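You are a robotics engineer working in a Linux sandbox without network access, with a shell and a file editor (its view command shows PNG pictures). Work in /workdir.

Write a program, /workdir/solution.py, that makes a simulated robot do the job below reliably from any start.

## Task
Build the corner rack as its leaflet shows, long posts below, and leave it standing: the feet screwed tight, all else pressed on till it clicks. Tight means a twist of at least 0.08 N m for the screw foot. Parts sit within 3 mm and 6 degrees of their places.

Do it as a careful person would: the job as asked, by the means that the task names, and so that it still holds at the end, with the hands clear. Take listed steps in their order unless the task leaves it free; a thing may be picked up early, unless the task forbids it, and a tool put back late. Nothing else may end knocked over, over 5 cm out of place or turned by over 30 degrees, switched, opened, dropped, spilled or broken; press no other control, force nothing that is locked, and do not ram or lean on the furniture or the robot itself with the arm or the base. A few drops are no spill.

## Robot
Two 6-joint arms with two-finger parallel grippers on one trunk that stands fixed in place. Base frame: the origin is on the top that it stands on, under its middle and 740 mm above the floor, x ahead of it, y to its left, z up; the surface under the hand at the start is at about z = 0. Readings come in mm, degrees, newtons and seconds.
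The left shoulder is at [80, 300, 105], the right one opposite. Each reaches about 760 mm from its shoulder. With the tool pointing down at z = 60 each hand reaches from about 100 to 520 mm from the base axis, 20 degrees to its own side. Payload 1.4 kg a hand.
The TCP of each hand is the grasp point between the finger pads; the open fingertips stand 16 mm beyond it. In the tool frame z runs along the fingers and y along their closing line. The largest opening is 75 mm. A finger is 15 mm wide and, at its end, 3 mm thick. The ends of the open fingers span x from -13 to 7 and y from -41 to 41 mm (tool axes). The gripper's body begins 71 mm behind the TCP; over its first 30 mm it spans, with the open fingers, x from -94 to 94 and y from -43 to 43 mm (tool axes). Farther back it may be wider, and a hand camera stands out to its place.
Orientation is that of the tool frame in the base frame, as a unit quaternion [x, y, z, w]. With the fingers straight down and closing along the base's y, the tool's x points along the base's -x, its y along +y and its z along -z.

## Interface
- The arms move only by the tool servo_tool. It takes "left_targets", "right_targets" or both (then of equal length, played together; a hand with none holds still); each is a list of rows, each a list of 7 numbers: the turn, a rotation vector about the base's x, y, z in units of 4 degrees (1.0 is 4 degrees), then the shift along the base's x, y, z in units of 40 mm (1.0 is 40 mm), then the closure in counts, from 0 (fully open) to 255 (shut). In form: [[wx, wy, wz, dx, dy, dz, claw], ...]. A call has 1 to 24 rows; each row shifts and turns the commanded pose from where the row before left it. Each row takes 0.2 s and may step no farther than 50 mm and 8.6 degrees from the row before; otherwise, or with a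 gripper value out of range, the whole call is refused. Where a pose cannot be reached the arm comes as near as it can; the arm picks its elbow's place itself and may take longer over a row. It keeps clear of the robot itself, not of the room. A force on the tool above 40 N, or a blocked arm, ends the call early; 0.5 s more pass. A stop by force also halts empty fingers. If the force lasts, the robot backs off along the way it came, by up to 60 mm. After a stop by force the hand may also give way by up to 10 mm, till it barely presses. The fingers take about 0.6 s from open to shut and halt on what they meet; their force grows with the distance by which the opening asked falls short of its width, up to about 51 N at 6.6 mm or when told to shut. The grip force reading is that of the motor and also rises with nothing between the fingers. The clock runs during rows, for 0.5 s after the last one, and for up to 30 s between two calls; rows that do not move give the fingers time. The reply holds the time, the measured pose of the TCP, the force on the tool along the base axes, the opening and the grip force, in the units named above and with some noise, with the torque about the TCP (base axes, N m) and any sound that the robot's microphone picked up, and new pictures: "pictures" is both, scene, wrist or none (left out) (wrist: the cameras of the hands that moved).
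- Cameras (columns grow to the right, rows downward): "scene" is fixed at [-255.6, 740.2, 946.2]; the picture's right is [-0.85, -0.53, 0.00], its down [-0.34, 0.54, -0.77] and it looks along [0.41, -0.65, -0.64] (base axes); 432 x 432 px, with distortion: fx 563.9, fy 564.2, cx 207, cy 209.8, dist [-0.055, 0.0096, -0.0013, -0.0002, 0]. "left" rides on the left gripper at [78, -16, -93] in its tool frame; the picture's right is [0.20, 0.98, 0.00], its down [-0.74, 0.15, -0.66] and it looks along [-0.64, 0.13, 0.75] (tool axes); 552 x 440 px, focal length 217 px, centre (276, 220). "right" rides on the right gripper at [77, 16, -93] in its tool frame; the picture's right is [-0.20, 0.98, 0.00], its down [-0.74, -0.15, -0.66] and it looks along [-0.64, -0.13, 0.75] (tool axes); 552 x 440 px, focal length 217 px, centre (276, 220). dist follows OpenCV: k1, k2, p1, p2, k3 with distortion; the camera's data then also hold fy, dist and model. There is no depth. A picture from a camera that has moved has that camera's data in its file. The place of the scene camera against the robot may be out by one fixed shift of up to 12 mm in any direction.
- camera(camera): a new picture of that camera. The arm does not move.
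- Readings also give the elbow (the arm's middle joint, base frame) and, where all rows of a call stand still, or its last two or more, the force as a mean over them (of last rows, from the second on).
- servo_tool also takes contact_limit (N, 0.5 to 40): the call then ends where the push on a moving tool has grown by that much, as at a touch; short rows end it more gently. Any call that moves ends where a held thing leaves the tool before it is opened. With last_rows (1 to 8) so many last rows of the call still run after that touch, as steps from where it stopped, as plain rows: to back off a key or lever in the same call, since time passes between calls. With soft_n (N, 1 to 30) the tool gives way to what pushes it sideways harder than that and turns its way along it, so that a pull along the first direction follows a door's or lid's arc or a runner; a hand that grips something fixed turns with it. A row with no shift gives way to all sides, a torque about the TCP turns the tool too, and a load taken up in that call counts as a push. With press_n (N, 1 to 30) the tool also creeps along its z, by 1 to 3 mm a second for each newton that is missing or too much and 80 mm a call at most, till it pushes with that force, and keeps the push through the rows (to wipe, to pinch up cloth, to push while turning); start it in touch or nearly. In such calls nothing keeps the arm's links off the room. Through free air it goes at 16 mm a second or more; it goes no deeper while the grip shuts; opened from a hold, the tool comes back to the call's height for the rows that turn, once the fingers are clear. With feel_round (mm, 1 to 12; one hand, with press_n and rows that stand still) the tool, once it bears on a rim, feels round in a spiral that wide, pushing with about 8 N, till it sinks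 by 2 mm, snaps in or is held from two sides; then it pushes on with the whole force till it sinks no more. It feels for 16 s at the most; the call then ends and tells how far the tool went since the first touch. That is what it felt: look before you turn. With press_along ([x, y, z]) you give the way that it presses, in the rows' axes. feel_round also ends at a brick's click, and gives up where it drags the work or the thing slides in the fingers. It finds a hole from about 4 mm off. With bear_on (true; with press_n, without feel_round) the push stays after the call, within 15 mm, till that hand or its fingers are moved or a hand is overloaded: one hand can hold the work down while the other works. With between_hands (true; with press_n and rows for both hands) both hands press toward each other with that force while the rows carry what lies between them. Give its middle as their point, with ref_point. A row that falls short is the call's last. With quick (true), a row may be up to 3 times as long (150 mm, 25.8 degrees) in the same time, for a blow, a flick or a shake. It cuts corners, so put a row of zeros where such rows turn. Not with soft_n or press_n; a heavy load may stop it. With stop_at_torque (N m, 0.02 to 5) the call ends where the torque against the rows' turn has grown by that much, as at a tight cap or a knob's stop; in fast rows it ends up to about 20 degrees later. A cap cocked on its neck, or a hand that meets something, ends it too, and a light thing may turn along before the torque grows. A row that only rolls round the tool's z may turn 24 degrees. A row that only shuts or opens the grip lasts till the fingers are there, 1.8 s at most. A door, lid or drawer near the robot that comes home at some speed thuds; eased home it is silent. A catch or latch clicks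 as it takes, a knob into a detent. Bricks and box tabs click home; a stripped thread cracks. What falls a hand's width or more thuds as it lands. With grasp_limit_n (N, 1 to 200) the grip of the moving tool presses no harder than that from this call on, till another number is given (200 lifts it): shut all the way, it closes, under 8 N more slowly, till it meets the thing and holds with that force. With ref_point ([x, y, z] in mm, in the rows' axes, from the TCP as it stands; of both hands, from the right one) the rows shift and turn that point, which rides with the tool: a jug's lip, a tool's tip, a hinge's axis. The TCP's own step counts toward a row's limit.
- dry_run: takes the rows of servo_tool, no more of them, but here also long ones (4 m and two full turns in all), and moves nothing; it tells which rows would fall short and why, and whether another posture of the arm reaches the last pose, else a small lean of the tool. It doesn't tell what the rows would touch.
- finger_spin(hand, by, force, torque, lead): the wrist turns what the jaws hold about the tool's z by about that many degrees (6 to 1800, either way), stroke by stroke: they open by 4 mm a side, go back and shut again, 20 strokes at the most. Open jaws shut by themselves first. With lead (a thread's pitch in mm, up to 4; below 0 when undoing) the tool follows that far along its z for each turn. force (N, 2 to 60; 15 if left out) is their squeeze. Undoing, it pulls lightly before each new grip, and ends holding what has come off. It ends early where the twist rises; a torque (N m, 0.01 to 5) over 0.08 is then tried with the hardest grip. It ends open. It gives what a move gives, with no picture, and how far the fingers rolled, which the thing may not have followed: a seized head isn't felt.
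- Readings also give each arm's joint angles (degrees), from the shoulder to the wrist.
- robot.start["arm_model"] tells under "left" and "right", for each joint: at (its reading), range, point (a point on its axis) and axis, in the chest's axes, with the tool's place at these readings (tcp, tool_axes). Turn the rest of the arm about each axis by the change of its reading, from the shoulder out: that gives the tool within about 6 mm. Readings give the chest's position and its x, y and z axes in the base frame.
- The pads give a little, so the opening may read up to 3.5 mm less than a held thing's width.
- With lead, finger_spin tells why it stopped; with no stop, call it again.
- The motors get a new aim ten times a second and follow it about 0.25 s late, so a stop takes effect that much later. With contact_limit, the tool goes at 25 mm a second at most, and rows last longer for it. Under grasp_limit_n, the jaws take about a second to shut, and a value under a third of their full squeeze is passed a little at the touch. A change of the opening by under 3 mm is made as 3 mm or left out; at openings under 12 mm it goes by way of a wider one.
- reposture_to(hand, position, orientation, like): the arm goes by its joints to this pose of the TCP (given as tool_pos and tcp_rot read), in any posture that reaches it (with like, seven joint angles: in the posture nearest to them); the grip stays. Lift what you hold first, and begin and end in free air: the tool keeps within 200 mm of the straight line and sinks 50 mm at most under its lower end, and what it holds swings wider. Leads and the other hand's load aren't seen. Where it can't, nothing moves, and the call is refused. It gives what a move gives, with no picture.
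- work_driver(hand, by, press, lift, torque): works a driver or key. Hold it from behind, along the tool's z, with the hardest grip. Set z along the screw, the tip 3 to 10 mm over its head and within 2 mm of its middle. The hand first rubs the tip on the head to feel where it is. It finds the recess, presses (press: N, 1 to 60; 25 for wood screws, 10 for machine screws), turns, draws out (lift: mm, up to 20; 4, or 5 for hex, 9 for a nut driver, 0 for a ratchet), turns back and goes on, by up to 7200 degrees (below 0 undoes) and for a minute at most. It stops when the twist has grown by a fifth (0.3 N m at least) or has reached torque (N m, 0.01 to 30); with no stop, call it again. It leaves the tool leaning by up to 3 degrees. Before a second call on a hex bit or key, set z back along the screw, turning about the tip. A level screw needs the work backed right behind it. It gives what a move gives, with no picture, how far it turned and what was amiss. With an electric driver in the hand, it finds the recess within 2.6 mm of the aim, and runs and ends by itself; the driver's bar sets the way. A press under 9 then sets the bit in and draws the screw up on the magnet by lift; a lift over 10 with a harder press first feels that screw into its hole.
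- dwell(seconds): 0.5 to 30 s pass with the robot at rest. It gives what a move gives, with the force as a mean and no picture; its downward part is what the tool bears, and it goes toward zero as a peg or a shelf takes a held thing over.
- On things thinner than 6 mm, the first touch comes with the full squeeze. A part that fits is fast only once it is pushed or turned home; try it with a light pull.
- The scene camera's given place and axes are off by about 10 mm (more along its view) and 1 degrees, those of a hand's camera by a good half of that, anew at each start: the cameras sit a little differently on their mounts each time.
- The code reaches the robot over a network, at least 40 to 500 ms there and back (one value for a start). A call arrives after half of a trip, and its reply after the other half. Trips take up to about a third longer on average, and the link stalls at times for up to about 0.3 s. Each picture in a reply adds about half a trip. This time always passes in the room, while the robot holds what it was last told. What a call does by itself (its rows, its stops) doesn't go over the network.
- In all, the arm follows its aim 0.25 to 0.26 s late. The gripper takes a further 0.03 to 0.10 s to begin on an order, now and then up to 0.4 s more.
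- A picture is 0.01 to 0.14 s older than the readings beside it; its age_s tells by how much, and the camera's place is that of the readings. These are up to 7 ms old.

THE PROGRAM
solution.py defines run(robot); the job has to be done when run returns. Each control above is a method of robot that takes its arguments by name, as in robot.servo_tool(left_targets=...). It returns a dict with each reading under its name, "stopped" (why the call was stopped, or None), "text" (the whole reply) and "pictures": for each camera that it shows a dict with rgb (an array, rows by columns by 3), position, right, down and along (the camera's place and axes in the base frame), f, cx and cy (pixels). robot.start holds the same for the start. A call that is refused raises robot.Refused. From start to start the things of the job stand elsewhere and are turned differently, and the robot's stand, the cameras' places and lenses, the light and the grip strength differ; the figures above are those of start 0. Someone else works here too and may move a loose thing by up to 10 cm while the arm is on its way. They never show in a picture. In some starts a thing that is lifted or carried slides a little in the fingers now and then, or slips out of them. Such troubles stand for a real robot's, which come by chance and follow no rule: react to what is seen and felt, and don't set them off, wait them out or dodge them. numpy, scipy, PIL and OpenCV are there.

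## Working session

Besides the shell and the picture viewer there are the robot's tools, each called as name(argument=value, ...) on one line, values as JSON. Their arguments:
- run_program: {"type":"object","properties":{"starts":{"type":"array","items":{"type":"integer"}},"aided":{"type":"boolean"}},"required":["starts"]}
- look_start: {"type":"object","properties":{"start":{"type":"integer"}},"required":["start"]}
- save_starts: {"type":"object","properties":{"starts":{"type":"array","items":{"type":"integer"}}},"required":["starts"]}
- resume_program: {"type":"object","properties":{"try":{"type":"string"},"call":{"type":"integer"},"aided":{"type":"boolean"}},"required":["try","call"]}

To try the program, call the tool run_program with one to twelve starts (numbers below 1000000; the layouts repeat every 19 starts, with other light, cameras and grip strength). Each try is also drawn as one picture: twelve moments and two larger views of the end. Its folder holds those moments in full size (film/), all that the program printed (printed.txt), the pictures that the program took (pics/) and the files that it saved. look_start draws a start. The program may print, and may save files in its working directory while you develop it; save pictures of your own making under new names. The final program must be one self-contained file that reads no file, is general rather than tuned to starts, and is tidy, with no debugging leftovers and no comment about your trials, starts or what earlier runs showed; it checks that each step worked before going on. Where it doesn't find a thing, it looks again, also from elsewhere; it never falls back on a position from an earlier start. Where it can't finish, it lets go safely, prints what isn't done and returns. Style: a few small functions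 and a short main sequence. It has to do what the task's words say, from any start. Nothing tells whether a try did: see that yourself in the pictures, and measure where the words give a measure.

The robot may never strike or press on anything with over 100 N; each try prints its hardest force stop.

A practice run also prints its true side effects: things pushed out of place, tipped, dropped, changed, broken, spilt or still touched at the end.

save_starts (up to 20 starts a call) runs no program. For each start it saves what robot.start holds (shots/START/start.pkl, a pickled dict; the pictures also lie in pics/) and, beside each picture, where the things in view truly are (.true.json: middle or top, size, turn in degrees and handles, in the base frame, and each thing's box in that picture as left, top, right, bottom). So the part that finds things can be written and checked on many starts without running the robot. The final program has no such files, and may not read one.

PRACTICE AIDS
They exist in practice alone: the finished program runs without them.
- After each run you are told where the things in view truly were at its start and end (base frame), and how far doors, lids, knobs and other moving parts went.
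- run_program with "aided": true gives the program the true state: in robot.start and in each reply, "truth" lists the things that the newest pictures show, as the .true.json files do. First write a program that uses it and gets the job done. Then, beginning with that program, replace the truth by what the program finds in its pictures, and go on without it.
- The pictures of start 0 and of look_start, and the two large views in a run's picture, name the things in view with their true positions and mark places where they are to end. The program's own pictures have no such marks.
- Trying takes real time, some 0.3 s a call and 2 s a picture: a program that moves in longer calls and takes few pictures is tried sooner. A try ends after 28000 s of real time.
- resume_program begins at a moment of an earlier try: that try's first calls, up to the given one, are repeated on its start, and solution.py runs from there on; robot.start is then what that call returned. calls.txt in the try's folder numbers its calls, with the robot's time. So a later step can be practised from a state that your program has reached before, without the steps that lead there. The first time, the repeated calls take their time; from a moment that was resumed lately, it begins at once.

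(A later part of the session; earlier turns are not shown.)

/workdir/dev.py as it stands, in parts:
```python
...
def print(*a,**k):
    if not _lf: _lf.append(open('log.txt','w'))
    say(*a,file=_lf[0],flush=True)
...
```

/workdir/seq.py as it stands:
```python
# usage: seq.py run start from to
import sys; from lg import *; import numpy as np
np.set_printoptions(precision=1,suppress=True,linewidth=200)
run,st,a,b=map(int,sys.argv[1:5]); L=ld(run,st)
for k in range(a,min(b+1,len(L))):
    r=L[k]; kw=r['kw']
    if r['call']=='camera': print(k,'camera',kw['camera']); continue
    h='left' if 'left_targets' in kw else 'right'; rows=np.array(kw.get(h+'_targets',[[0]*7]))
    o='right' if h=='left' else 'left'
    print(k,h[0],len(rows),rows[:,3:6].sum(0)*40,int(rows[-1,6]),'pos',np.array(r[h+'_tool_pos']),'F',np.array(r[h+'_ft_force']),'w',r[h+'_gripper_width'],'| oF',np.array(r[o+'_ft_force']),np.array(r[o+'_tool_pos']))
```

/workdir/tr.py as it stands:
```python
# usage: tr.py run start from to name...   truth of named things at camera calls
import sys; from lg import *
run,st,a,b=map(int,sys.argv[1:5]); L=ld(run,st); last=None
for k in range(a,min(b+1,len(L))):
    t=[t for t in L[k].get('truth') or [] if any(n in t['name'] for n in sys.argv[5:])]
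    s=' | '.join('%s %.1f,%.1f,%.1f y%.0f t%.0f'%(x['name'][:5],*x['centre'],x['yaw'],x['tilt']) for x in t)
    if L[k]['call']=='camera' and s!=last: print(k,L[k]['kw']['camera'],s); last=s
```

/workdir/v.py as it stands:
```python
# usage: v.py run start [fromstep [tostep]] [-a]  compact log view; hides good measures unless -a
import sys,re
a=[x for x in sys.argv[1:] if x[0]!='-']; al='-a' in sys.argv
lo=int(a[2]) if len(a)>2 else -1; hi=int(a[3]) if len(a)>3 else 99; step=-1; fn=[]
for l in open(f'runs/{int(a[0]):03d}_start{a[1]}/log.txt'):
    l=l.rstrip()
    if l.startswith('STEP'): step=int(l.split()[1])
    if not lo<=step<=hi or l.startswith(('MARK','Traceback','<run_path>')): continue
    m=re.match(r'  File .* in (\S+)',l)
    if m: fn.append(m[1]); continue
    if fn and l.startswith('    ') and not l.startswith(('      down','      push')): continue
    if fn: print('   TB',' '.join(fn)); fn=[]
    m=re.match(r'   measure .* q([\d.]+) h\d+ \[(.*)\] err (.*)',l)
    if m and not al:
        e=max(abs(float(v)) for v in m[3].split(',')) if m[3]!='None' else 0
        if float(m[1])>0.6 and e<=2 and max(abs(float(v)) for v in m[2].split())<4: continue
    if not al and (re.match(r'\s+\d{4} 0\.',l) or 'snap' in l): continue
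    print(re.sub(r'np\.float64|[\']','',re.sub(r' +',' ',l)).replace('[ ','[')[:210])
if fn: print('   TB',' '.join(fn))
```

```bash
cd /workdir; cat > w.sh <<'E'
#!/bin/sh
# w.sh run start from to : only troubles and odd measures
python3 v.py $1 $2 $3 $4 | grep -v "^ *together\|^ \[\|stroke\|gripped\|^== \| push 1\| push 2\| press \|handover\| site\|seek: lost \[\]" | grep -v "down \(-7\|-4\|-1\)\.0" | awk '/^STEP/{s=$0;next} {if(s){print s; s=""} print}' | python3 -c "
import sys,re
last=None
for l in sys.stdin:
    m=re.match(r' measure .* q([\d.]+) h\d+ \[(.*)\] err (.*)',l)
    if m and float(m[1])>0.45 and max(abs(float(v)) for v in m[2].split()[3:])<5 and (m[3]=='None' or max(abs(float(v)) for v in m[3].split(','))<=4): continue
    if l!=last: print(l.rstrip()[:150])
    last=l"
E
chmod +x w.sh; for s in 0 1 2 3 24 25 28 32; do echo "#### $s"; ./w.sh 32 $s 0 11 | grep -v "^ down [25]\|relocate grey" | awk '/^STEP/{s=$0;next} {if(s){print s; s=""} print}' | head -40; done
```

```text
#### 0
STEP 1 foot call 88 t 233.9
 measure foot q0.36 h16 [-4.7 1.1 0.1 -0.8 -3.5 -1.4] err -1,-5,-2
#### 1
STEP 2 foot call 201 t 491.3
 measure foot q0.40 h14 [-0.7 0.7 0. 1.6 1. 1.2] err 0,-1,1
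STEP 3 turning the grey tray over call 336 t 825.0
 relocate guard rail right [451.1 -183.3 4.1] [375.1 -244.7 3.8] [7.6 8.8 9.3 8.8 8.2 6.6 6.5 6.8 7.7 6.5]
the guard rail is not where it was; trying again
 stock guard rail q0.54 h395 [-1.5 -0.8 3.7 1. -4.5 -0.6]
STEP 5 long post call 453 t 1115.9
 measure long post q0.45 h39 [0.7 -0.8 -0. 0.5 0.8 -0.2] err 1,1,-2
STEP 6 long post call 491 t 1182.4
 measure long post q0.89 h77 [-0. 0.3 -0.4 5.8 3.2 0. ] err 2,1,-2
STEP 8 short post call 600 t 1389.3
 measure short post q0.86 h67 [-0.1 -0.3 -0.4 4.1 1.8 0. ] err 5,1,-2
STEP 9 short post call 645 t 1472.4
 measure short post q0.89 h78 [2.2 -0.9 -0. 0.8 1. -1.3] err 3,3,-5
#### 2
STEP 1 foot call 105 t 234.3
 down 8.0 [0.4 -0.4 -0.1 0.1 0.2 14.5] [1.2, -0.2, 5.8]
STEP 2 foot call 223 t 511.7
 measure foot q0.49 h21 [-0.2 0.6 0. -2.5 0.4 -3.8] err -3,1,-5
STEP 3 turning the grey tray over call 371 t 851.6
 relocate finial left [244.4 -46.5 10.5] [180.7 38.1 10.5] [8. 6.8 6.4 6.4 9. 7.6 7.3 7.1 7. 8.7]
 measure finial q0.76 h53 [0.2 -0.4 0.6 0.8 -5.7 0. ] err -0,0,-0
 measure grey tray q0.89 h347 [-0.1 0. -3.9 -3.4 9.3 -0.1] err 1,0,-0
STEP 6 long post call 538 t 1174.7
 measure long post q0.79 h98 [-0.1 -0.2 -0.5 4.2 1.6 -0. ] err 5,2,-2
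#### 3
STEP 0 foot call 2 t 4.5
 measure foot q0.45 h17 [-2.7 -0.2 0.2 0.4 -4.8 -0.4] err 1,-7,-1
STEP 1 foot call 96 t 226.6
 measure foot q0.36 h16 [-6.3 0.9 0. -1.1 -4.7 -0.4] err -1,-7,-0
STEP 2 foot call 210 t 504.8
 measure foot q0.39 h17 [-0.6 2.1 0. -2.4 -0.7 -1.3] err -4,-2,-2
STEP 7 pink tray call 519 t 1184.7
 down 11.0 [0.7 -0.4 0.3 0.6 0.8 17.4] [1.4, 0.6, 5.2]
#### 24
STEP 1 foot call 180 t 347.0
 measure foot q0.47 h18 [-20.3 5.5 0.2 -0.5 -2.3 2.3] err -0,-6,2
 down 8.0 [-0. -0.2 -0.1 -0.1 -1.7 14. ] [1.8, -0.2, 3.6]
STEP 3 turning the grey tray over call 426 t 905.6
 relocate finial left [245.2 -151.7 10.5] [318.5 121.3 10.5] [7.9 8.2 7.6 8.5 7.5 9.6 8.7 8.9 9.1 8. ]
#### 25
STEP 2 foot call 266 t 655.5
 measure foot q0.40 h16 [-0.9 -0.6 -1. -1.4 -0.1 -4.6] err -2,-0,-5
STEP 4 long post call 432 t 1099.0
 measure long post q0.63 h64 [-0.2 -0.2 0.9 1.9 -0.4 -2.7] err 1,-0,-5
 measure long post q0.64 h63 [0.8 -0.1 0. 1.3 1.3 -0.9] err 1,2,-5
 push 30 False [-1.1 1.1 0.2 -4.6 -5.2 -7.1] [0.6, -0.9, 30.9] 6.4
 measure long post q0.29 h25 [0.9 -0.1 2.6 14.9 -9. 0.4] err 17,-6,-14
the long post is not where it was; trying again
 stock long post q0.19 h101 [-14.4 -10.8 -0.5 3.8 2.7 6.4]
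STEP 6 long post call 576 t 1407.2
the fingers cannot get round the long post; trying again
 push out long post [283.6 -50.4 22.5] [-29.9 2.1 0. ] 12.619828923456083
 stock grey tray q0.23 h451 [0.3 -2.5 -1.8 -6.7 -1.4 1.2]
 seek: lost [long post] 9
 push out long post [235.5 -75.8 23. ] [-29.9 -2.1 0. ] 13.125832474961188
 measure long post q0.79 h147 [-0.5 0.5 -0.3 3.7 2.7 0.1] err -8,-8,-3
 stock grey tray q0.31 h592 [0.4 -0.1 -1. -33.6 -0.9 0.5]
 stock finial q0.38 h36 [0. -0.3 1.1 -1.7 1. -0.1]
 relocate long post right [213. -31.5 29.7] [296.1 -152.2 7. ] [16. 15.6 16.9 17.4 18.3 16.6 15.1 14.8 15.3 15.2]
 measure long post q0.66 h73 [0.8 -0.9 1.3 5.1 2.5 0.1] err -4,-1,4
 relocate long post left [296.3 -152. 7. ] [264.8 -159.3 7. ] [18.1 10.7 10.6 10.9 10.9 13.6 12.7 15.1 14. 14.8]
 measure long post q0.99 h184 [-1.4 0.4 -0. 0.6 1.6 -0.2] err 2,5,1
 down 11.0 [0.9 -1.9 -0. 4.6 2.4 17.8] [-1.1, -1.2, 3.1]
#### 28
STEP 0 foot call 62 t 78.7
 down 8.0 [0.2 -0.2 0. 0.1 0. 14.8] [1.5, 1.0, 6.4]
STEP 1 foot call 161 t 313.2
 measure foot q0.41 h18 [-4.9 0.4 -0.1 -0.8 -3.3 -4.1] err 0,-5,-5
STEP 2 foot call 283 t 573.6
 measure foot q0.52 h23 [2.4 -0.9 1.6 -4.9 1. 0.5] err -7,-1,-1
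STEP 3 turning the grey tray over call 425 t 883.0
 relocate finial right [172.8 -95.4 10.5] [160.7 9.6 10.5] [9.4 9.4 9.6 9.5 11.8 7.7 9.6 8. 9.4 8.7]
#### 32
STEP 1 foot call 165 t 329.1
 measure foot q0.49 h17 [-6.5 0.7 -0.1 -0.6 -3.4 -4. ] err -1,-3,-5
STEP 2 foot call 280 t 591.3
 measure foot q0.54 h19 [-15.6 5.5 0. -1.2 -0.5 -4.7] err -2,-2,-5
STEP 3 turning the grey tray over call 435 t 926.3
 push out finial [189. -271.4 10.6] [-10.5 99.5 0. ] 11.767515532807545
 stock guard rail q0.54 h135 [-0.1 -0.2 1.1 1.9 -0.1 0.1]
 relocate finial right [189.6 -186.7 10.5] [293.2 110.9 10.5] [9.6 10.1 12.2 8.7 9.4 8. 10.1 8.4 8.3 8.7]
STEP 5 long post call 588 t 1234.8
 measure long post q0.90 h76 [-7.2 2.7 -0.2 7.9 4.5 0.1] err 2,-0,-0
STEP 7 pink tray call 664 t 1353.2
 down 8.0 [-0.1 -0.4 0.3 0.1 0.5 15. ] [1.9, -2.4, 4.5]
STEP 8 short post call 727 t 1462.6
 push 30 False [-0.9 1. 0.3 -3.1 -2.2 -9.7] [-1.2, -0.4, 28.7] 8.8
 # 764 {heard: thud}
 measure short post q0.07 h6 [1. 2.2 -7.3 -3. 2.7 0.1] err -1,3,-14
the short post is not where it was; trying again
 measure short post q0.11 h8 [1.3 -0.4 0.4 2.9 -1.9 0.2] err 3,138,137
the short post is not where it was; trying again
 stock short post q0.15 h61 [26. -4. 2.3 1.2 -0.5 -2.1]
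STEP 10 short post call 881 t 1748.3
 relocate short post left [517.7 -28.4 7.5] [192.6 50.4 7. ] [13. 11.7 10.4 11.1 10.6]
```

```bash
cd /workdir; python3 v.py 32 25 4 4 -a | cut -c1-170 | head -12; python3 v.py 32 32 8 8 -a | cut -c1-170 | head -12; python3 tr.py 32 32 727 770 short | cut -c1-150 | sed 's/short 35[0-9][^|]*|//g; s/short 34[0-9][^|]*|//g' | tail -8; python3 tr.py 32 32 727 770 pink | tail -3;  python3 seq.py 32 32 745 762 | cut -c1-100
```

```text
STEP 4 long post call 432 t 1099.0
== long post right [437.5 -254.3 59.1] 0.7 tilt 20
 measure long post q0.70 h65 [-0.1 -0.4 0.4 -0.1 1.7 -0.1] err -1,1,0
 gripped long post at 12.5 of 14.0 [0.1 -0.5 0.1 -0.1 -0.2 1.8]
 measure long post q0.63 h64 [-0.2 -0.2 0.9 1.9 -0.4 -2.7] err 1,-0,-5
 measure long post q0.64 h63 [0.8 -0.1 0. 1.3 1.3 -0.9] err 1,2,-5
 together long post [(0, r, 0.61, 61, 2,3,-7), (0, l, 0.6, 58, -0,3,-6), (1, r, 0.55, 242, -1,2,0), (1, l, 0.72, 273, 1,0,1)]
 [-0.4 -0.4 0.1 1.6 0. 2.3 -0.6 0.1 0.2 -1.2 1. 0.3 0.5 -0.5 -0.1 -0.6 -2.2 -0.6] 5.1
 down -4.0 [0.3 -0.4 0.1 -0.9 -0.5 4.9] [1.5, 0.8, 7.3]
 push 30 False [-1.1 1.1 0.2 -4.6 -5.2 -7.1] [0.6, -0.9, 30.9] 6.4
 press long post right 2.7 tilt 10 4.313050690726924
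 measure long post q0.29 h25 [0.9 -0.1 2.6 14.9 -9. 0.4] err 17,-6,-14
STEP 8 short post call 727 t 1462.6
== short post right [346.5 -347. 43. ] 0.8 tilt 28
 measure short post q0.81 h62 [0.5 -0.2 -0.2 0.1 -0.2 -0.1] err -1,-0,-0
 gripped short post at 12.6 of 14.0 [-0. -0.1 0.3 0.1 -0.1 0.6]
 measure short post q0.83 h63 [0.2 -0.5 -0. 1.4 0.3 -1.5] err -1,-0,-2
 measure short post q0.88 h65 [0.6 -1.3 -0. 1.2 0.5 -0.9] err 1,1,-2
 together short post [(0, r, 0.96, 71, 5,1,-4), (0, l, 0.47, 26, 2,1,-2), (1, r, 0.89, 214, 0,1,1), (1, l, 0.71, 601, -1,-1,1)]
 [0.7 -5.8 -0.4 4.1 0.1 1.5 -0. 0.2 -0.5 1. -0.6 0.5 -0.1 -0. -0.2 -1.3 -2. 1.1] 4.9
 down -1.0 [0.5 -1. -0. 0.5 0.4 7.7] [1.0, 0.5, 6.0]
 push 30 False [-0.9 1. 0.3 -3.1 -2.2 -9.7] [-1.2, -0.4, 28.7] 8.8
 # 764 {heard: thud}
 press short post right 4.0 tilt 20 6.0980612928594775
730 right   short 348.0,-347.0,43.0 y-96 t0
736 right   short 348.0,-347.0,65.0 y-96 t1
738 right   short 356.0,-93.0,220.0 y-75 t1
740 right   short 356.0,-95.0,211.0 y-75 t1
768 right   short 517.0,-31.0,7.0 y140 t90
730 right pink  297.0,-79.0,141.0 y-105 t0
745 r 2 [0.5 1.5 1.2] 255 pos [358.3 -93.7 238.5] F [-2.5 -1.9 -2.2] w 12.6 | oF [ 1.  -0.7  0.4] [3
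746 r 3 [-0.1  0.4 -5.3] 255 pos [357.9 -93.4 232.5] F [-2.6 -0.8 -2.3] w 12.6 | oF [ 0.8 -0.1  1.2]
747 r 2 [0.3 0.1 0.8] 255 pos [359.4 -92.3 231.9] F [0.9 1.8 0.8] w 12.6 | oF [1.6 0.1 1.5] [312.7 2
748 r 2 [-1.2 -1.   1.3] 255 pos [357.9 -92.3 232.7] F [3.7 2.8 3.6] w 12.6 | oF [ 0.9 -1.4  0.7] [3
749 r 2 [ 0.3 -1.   0.5] 255 pos [357.8 -93.6 233.5] F [-6.3 -3.8 -6.3] w 12.6 | oF [ 1.6 -0.3  1.3]
750 r 4 [ 0.4  0.3 -4.2] 255 pos [357.8 -93.2 229.5] F [2.4 1.3 2.4] w 12.6 | oF [ 1.5 -1.2  0.4] [3
751 r 3 [ 0.   0.1 -3. ] 255 pos [357.8 -92.9 226.2] F [1.5 1.5 2.3] w 12.6 | oF [ 1.8 -0.7  0.7] [3
752 r 3 [ 0.1  0.  -3. ] 255 pos [357.6 -92.6 223.8] F [1.8 1.4 2.6] w 12.6 | oF [ 0.5 -0.4  0.3] [3
753 r 3 [ 0.   0.1 -2.9] 255 pos [357.8 -93.  223.6] F [1.7 1.2 4.8] w 12.6 | oF [ 0.8 -0.6  0.4] [3
754 r 3 [ 0.1  0.1 -3. ] 255 pos [357.4 -93.7 223.3] F [2.5 2.3 5.2] w 12.6 | oF [ 1.1 -0.8  1.1] [3
755 r 3 [ 0.  0. -3.] 255 pos [357.6 -93.4 223.1] F [1.  0.5 6. ] w 12.6 | oF [ 2.1 -0.5  0.8] [312.
756 r 9 [-13.   -7.9 -20.2] 255 pos [356.7 -93.4 222.1] F [-0.4  0.   9.1] w 12.6 | oF [ 0.9 -0.1  0
757 r 6 [ -5.3  -3.5 -10.8] 255 pos [356.8 -94.2 221.2] F [ 0.6  0.4 14.9] w 12.6 | oF [1.1 0.  1.2]
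758 r 6 [ -5.6  -3.8 -10.2] 255 pos [356.1 -94.9 220.4] F [-0.4 -0.4 19.1] w 12.6 | oF [ 1.1 -0.3  0
759 r 5 [-5.8 -3.9 -9.5] 255 pos [355.1 -95.3 216.7] F [-1.5 -1.1 20.2] w 12.6 | oF [ 1.1 -1.   0.4]
760 r 6 [ -6.6  -4.4 -11.5] 255 pos [355.3 -95.4 214. ] F [-0.2  1.3 25.9] w 12.6 | oF [0.4 0.1 0.5]
761 r 5 [-6.2 -4.2 -7.4] 255 pos [354.8 -95.3 213.5] F [-1.2 -0.4 28.7] w 12.6 | oF [ 1.1 -1.5  1.1]
762 r 18 [41.2 27.7 76.3] 255 pos [357.1 -93.8 223.8] F [-2.1 -1.3 -1.9] w 12.6 | oF [ 1.6 -0.2 -0.4
```

```bash
cd /workdir && ls && wc -l src/*
```

```text
build.sh
cache
dev.py
e1.py
e2.py
ed.py
fr.py
lg.py
lib.py
m.png
off.py
old
pics
pl.py
runs
seq.py
shots
solution.py
src
st.py
start0
state.py
stocks.py
t.py
t2.py
t3.py
t4.py
t5.py
t6.py
t7.py
t_find.py
t_rd.py
tab.py
tr.py
v
v.py
w.sh
x1.py
x2.py
x3.py
x4.py
x5.py
x6.py
x7.py
x8.py
xf.py
   139 src/a_geo.py
   206 src/b_shapes.py
   211 src/c_vision.py
   162 src/d_find.py
   116 src/e_calib.py
   166 src/f_arm.py
   272 src/g_plan.py
   240 src/h_skills.py
   108 src/h_stock.py
   153 src/i_feet.py
    43 src/j_flip.py
   230 src/k_rack.py
    80 src/l_main.py
  2126 total
```

```bash
cd /workdir && cat src/k_rack.py src/l_main.py
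```

```text
# ---------------------------------------------------------------- building upward

def in_sockets(name, tray, depth=SOCKET):
    return [(name, tray, shift(*socket, TRAY_HEIGHT - depth)) for socket in SOCKETS]


def on_posts(name, tray, post):
    return [(name, tray, shift(z=TRAY_HEIGHT + 2 * post.half[2] - 2 * SOCKET))]


# The leaflet's steps after the feet: the part, the tray that it goes on and its seat there.
STEPS = [*in_sockets("long post", "grey tray"), *on_posts("pink tray", "grey tray", LONG_POST),
         *in_sockets("short post", "pink tray"), *on_posts("white tray", "pink tray", SHORT_POST),
         *in_sockets("finial", "white tray", PEG), ("guard rail", "white tray", shift(RAIL_SOCKETS[0, 0], 0, TRAY_HEIGHT - PEG))]


def foresee(scene, site, step, part=None):
    """The errands for a step, were the rack built up to it at a site."""
    with scene.imagined():
        scene.the("grey tray").pose = site
        for name, tray, seat in STEPS[:step]:
            next(p for p in scene.loose(name) if p is not part).fit(scene.the(tray), seat)
        name, tray, seat = STEPS[step]
        return errands_for(scene, [part or scene.loose(name)[0]], scene.the(tray).pose @ seat)


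def lying(part):
    """The way to lie on the table, with its middle over the origin, that is nearest to how a part is turned now."""
    poses = turn(1, {TRAY: 0, TOP_TRAY: 0, RAIL: 72}.get(part.shape, 90)) @ turn(2, np.arange(0, 360, 2) * (len(equals(part.shape)) > 1))
    T = poses[np.argmax(poses[:, 2, :3] @ part.pose[2, :3])] @ shift(*-part.shape.middle)
    return shift(z=-place(T, np.vstack(part.shape.pieces))[:, 2].min()) @ T


def detour_cost(errand):
    """The cost of an errand if its part is first laid down somewhere handy."""
    from_above = lean(lying(errand.part) @ errand.ways[:, None] @ errand.grips.tool).max(0) > 158
    return errand.grips.style[from_above].min(initial=np.inf) + (30 if lean(errand.part.pose) < 30 else 8)


def choose_site(scene):
    """Where the rack is best built: clear of the other things, and so that the hands can bring all of them."""
    tray = scene.the("grey tray")
    x, y, yaw = grid(np.arange(260, 421, 20), np.arange(-140, 21, 20), np.arange(0, 360, 15))
    sites = shift(x, y, FOOT_HEIGHT) @ turn(2, yaw) @ shift(-SOCKETS[:, 0].mean())
    outlines, crowding = place(sites, TRAY.skin[::9])[..., :2], np.hypot(x - 330, y + 50) / 100
    for part in scene.parts:
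        if not part.rides_on(tray):
            apart = cKDTree(place(part.pose, part.shape.skin)[:, :2]).query(outlines)[0].min(1)
            crowding += np.where(apart < 22, 4 if part.shape in (FINIAL, RAIL) else np.inf, 0) + 60 / np.maximum(apart, 22)
    best, least = None, np.inf
    for _ in range(80):
        k = crowding.argmin()
        cost = crowding[k]
        log = []  # DEV
        for step in (11, 7, 3, 10, 9, 8):
            if cost + 2 * (step > 8) < least:
                errands = foresee(scene, sites[k], step)
                detour = min(map(detour_cost, errands))
                cost += detour / 4 if STEPS[step][0] == "finial" else min(errands[0].cost, detour)
                log.append((round(float(errands[0].cost), 1), round(float(detour), 1)))  # DEV
            else:
                cost = np.inf
        if cost < least:
            best, least = sites[k], cost
            chosen = x[k], y[k], yaw[k], round(crowding[k], 1), round(cost, 1), log  # DEV
        crowding[np.hypot(x - x[k], y - y[k]) + 3 * np.abs(yaw - yaw[k]) < 45] = np.inf
    if best is None:
        raise Trouble("there is no room to build the rack")
    print("   site", *chosen)  # DEV
    return best


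def free_up(scene, part):
    """Ways to lift a part; one that is hemmed in is first pushed out."""
    if "tray" in part.name:
        return grips_for(part.shape)
    for tolerated in (5, 5, 5, 6, 6, 7, 8, np.inf):
        grips = rough_grips(part)
        if min(best_ways(arm, grips, part.pose, scene.obstacles(arm, part), 1).style.min(initial=np.inf) for arm in scene.arms) < tolerated:
            return grips
        try:
            push_out(scene, part)
        except Unreachable:
            continue
        park_both(scene)
        take_stock(scene, part.middle)
    raise Trouble(f"the fingers cannot get round the {part.name}")


def lay_ready(scene, errands, keep_free=()):
    """Lays a part down so that one of its errands becomes easy."""
    part, count = errands[0].part, 2500

    def awkwardness(T):
        in_the_way = keep_free and clearances([(part.shape, T[None])], keep_free).min() < 15
        return np.inf if in_the_way else min(errand.plan(T)[0] for errand in errands)

    grips = free_up(scene, part)
    x, y, yaw = RANDOM.uniform([130, -520, 0], [540, 260, 360], (count, 3)).T
    spots = shift(x, y) @ turn(2, yaw) @ lying(part)
    reach = np.abs(norm(spots[:, :3, 3] - min(errands, key=detour_cost).arm.base) - 290)
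    relocate(scene, part, spots[np.argsort(reach + norm(spots[:, :3, 3] - part.middle) / 3)], awkwardness, grips)


def clear_site(scene, site):
    """Lays out the rail and the finials that are near the site, so that they can be fetched once the rack stands."""
    footprint = [(TRAY, shift(z=-FOOT_HEIGHT) @ site)]
    for step, part in zip((11, 8, 9, 10), scene.named("guard rail") + scene.named("finial")):
        apart = TRAY.distance(place(inv(footprint[0][1]) @ part.pose, part.shape.skin), 200).min()
        errands = foresee(scene, site, step, part) if apart < 110 else None
        if errands and (apart < 15 or errands[0].cost > 12):
            lay_ready(scene, errands, footprint)


def stand_up(scene):
    """Stands the grey tray on its feet where the rack is best built."""
    tray, site = scene.the("grey tray"), choose_site(scene)
    clear_site(scene, site)
    if lean(tray.pose) > 90:
        turn_over(scene, tray, site)
    elif norm(gap(tray.pose, site, TRAY.middle)) > 20:
        relocate(scene, tray, site[None], lambda T: 0, grips_for(TRAY))
    if lean(tray.pose) > 6:
        raise Trouble("the grey tray does not stand on its feet")


def take_for(scene, name, goal):
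    """Picks up a part in a way that suits its goal, laying it down differently first if need be."""
    for arm in filter(scene.held, scene.arms):
        return arm, scene.held(arm)
    for _ in range(3):
        errands = errands_for(scene, scene.loose(name), goal)
        if errands[0].cost < min(12 + min(map(detour_cost, errands)), 99):
            print("==", name, errands[0].arm.name, errands[0].part.middle, round(errands[0].cost, 1), "tilt", round(180 - lean(errands[0].grip.tool)))  # DEV
            fetch(scene, errands[0].arm, errands[0].part, errands[0].grip)
            return errands[0].arm, errands[0].part
        lay_ready(scene, [errand for errand in errands if errand.part is errands[0].part])
    raise Trouble(f"the {name} cannot be taken in a way that suits its place")


def line_up(scene, arm, part, tray, goal):
    """Measures a held part against the tray under it, with both hands' cameras."""
    arm.settle(shift(z=RISE) @ goal @ inv(part.offset), 3)
    shots, under = [arm.look()], np.vstack([place(p.pose, p.shape.skin) for p in scene.parts if p.root is tray.root])
    under = under[np.argsort(part.shape.distance(place(inv(goal), under), 99))[:600]]
    points = np.vstack([RANDOM.choice(place(part.pose, part.shape.skin), 30), RANDOM.choice(under, 30)])
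    for reading in choose_views(scene, arm.other, points, 1, [shots[0].camera[:3, 3]]):
        travel(scene, arm.other, reading)
        shots.append(arm.other.look())
    measure_together(scene, arm, part, tray, shots)
    park(scene, arm.other)


def put_in(scene, name, tray, seat):
    """Brings a part and lowers it into its sockets. Returns it, with the hand that still holds it."""
    arm, part = take_for(scene, name, tray.pose @ seat)
    goal = carry(scene, arm, part, tray.pose @ seat)
    seat, point = inv(tray.pose) @ goal, push_point(part)
    for _ in range(4):
        line_up(scene, arm, part, tray, tray.pose @ seat)
        if touch_down(arm, tray.pose @ seat @ inv(part.offset), spot(part.offset, point)) < 8:
            part.fit(tray, seat)
            return arm, part
    raise Trouble(f"the {name} does not go into its socket")


def push_point(part):
    """The point of a part that lies in the middle of its pegs or sockets."""
    lower_end = np.array([0, 0, 2 * part.shape.middle[2] * ("post" in part.name and lean(part.pose) > 90)])
    return np.r_[SOCKETS.mean(0), FLOOR_TOP] if "tray" in part.name else lower_end


def push_costs(arm, tools):
    """How much a push that makes a part click would strain the arm's joints."""
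    return np.nan_to_num(np.abs(arm.strain(tools, 22 * UP, TIP)).max(-1), nan=np.inf)


def push_till_click(arm):
    """Pushes down from where the tool is, ever harder, till a click is heard."""
    tool = arm.pose
    for force in range(10, 33, 4):
        aim = arm.leaning(shift(z=gap(arm.pose, tool, TIP)[5].clip(-6, 0)) @ tool, -force * UP, TIP)
        if np.abs(aim - arm.reading).max() < 14 and not arm.link.clicked:
            arm.follow([aim], 4, 2)
            print("      push", force, arm.link.clicked, gap(arm.pose, tool, TIP), arm.read("ft_force"), np.abs(arm.aim - arm.reading).max().round(1)) if arm.link.clicked or force == 30 else 0  # DEV
    arm.follow([arm.model.reading_for(tool)], 6)


def press_from_above(scene, part):
    """Presses a tray on with the fingertips, or takes a new grip on another part and pushes that home."""
    options = []
    for arm in scene.arms:
        if "tray" in part.name:
            tools = inv(part.pose) @ shift(z=2) @ touches(arm, place(part.pose, [push_point(part)]), np.arange(0, 50, 8))
            grips, obstacles = Grips.of(tools, 0, 0, SHUT), scene.obstacles(arm)
        else:
            grips, obstacles = grips_for(part.shape), scene.obstacles(arm, part)
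        for way in equals(part.shape):
            ways = best_ways(arm, grips._replace(tool=way @ grips.tool), part.pose, obstacles, 1000)
            costs = ways.style + push_costs(arm, part.pose @ ways.tool) / 2 + RANDOM.uniform(0, scene.setbacks, len(ways.style))
            options += [(costs.min(), arm, ways.only(costs.argmin()))] if len(costs) else []
    if not options:
        raise Trouble(f"no hand can press on the {part.name}")
    cost, arm, grip = min(options, key=lambda option: option[0])
    print("   press", part.name, arm.name, round(cost, 1), "tilt", round(180 - lean(part.pose @ grip.tool)), push_costs(arm, part.pose @ grip.tool))  # DEV
    if "tray" in part.name:
        touch_down(arm, hover_over(scene, arm, part, part.pose @ grip.tool), TIP)
    else:
        grasp(scene, arm, part, grip)
    push_till_click(arm)
    release(arm, grip.opening)


def press_on(scene, name, tray_name, seat):
    """Does one step of the leaflet: sets a part in its place and pushes till it clicks."""
    tray = scene.the(tray_name)
    part = scene.seated(tray, seat)
    if part is None:
        arm, part = put_in(scene, name, tray, seat)
        if "tray" not in name and push_costs(arm, arm.pose) < 11:
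            push_till_click(arm)
        release(arm, part.grip.opening)
    if not scene.link.clicked:
        park_both(scene)
        press_from_above(scene, part)
    if not scene.link.clicked:
        raise Missing(part, "did not click")
    part.fit(tray, part.seat, fast=True)


# ---------------------------------------------------------------- the job

def free_hand(scene, arm, for_good):
    """What a hand holds goes back to where it lay, but it keeps a part from the block; what it has dropped counts as lost."""
    part, touching = scene.held(arm), scene.free(arm, arm.reading[None])[0] < 5
    if part and arm.opening > 0.4 * part.grip.width:
        if touching:
            arm.glide(shift(z=RISE) @ arm.pose)
        if for_good or part.shape not in (FOOT, LONG_POST, SHORT_POST) or 30 < lean(part.origin) < 150:
            set_down(scene, arm, part, part.origin)
    elif part:
        part.hand_to(None)
        part.pose, part.lost = shift(z=10 - part.middle[2]) @ part.pose, True
        arm.open_to(part.grip.opening)
    elif arm.claw == 255:
        release(arm, arm.opening + SPARE)
    elif touching:
        with contextlib.suppress(Stopped):
            release(arm, arm.opening)


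def free_hands(scene, for_good=False):
    """Frees both hands and takes them away."""
    for arm in sorted(scene.arms, key=lambda a: (scene.held(a) is not None, a is scene.arms[0])):
        free_hand(scene, arm, for_good)
    park_both(scene)


def level_rack(scene):
    """Takes out the lean and the height that measurements have given to the grey tray and all that is on it."""
    grey = scene.the("grey tray")
    top = max((p for p in scene.parts if "tray" in p.name and p.root is grey), key=lambda p: p.middle[2])
    if min(lean(grey.pose), 180 - lean(grey.pose)) < 5:
        rise = (inv(grey.pose) @ top.pose)[2, 3] + FOOT_HEIGHT * (lean(grey.pose) < 90)
        top.shift_to(shift(z=rise) @ laid_flat(top.pose, TRAY))


def persist(scene, step, *arguments):
    """Does a step; after any trouble it frees the hands, looks again and takes the step up anew."""
    trouble, scene.link.clicked = None, False
    for scene.setbacks in range(7):
        try:
            if trouble:
                free_hands(scene)
                suspects = [p for p in scene.parts if p.lost] + [getattr(trouble, "part", scene.the("grey tray"))]
                take_stock(scene, suspects[0].middle)
            level_rack(scene)
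            step(scene, *arguments)
            return free_hands(scene)
        except Trouble as caught:
            trouble = caught
            print(f"{trouble}; trying again")
            _tb.print_exc(file=_lf[0], limit=-4) if isinstance(trouble, Stopped) else 0  # DEV
    raise trouble


def leaflet(scene):
    """The steps of the job in their order, each with its name."""
    tray, arm = scene.the("grey tray"), scene.arms[1]
    sockets = sorted(SOCKETS, key=lambda socket: norm(spot(tray.pose, [*socket, 0]) - arm.base))
    return [*[("foot", screw_foot, socket) for socket in sockets], ("turning the grey tray over", stand_up),
            *[(step[0], press_on, *step) for step in STEPS]]


def run(robot):
    scene, to_do = None, [("all of the rack",)]
    try:
        scene = first_stock(Link(robot))
        to_do = leaflet(scene)
        while to_do:
            persist(scene, *to_do[0][1:])
            to_do.pop(0)
        print("The rack stands: the feet are tight and all else has clicked home.")
    except Trouble as trouble:
        print(f"Stopping, as {trouble}. Not done: {', '.join(step[0] for step in to_do)}.")
        if scene:
            with contextlib.suppress(Trouble):
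                free_hands(scene, for_good=True)
```

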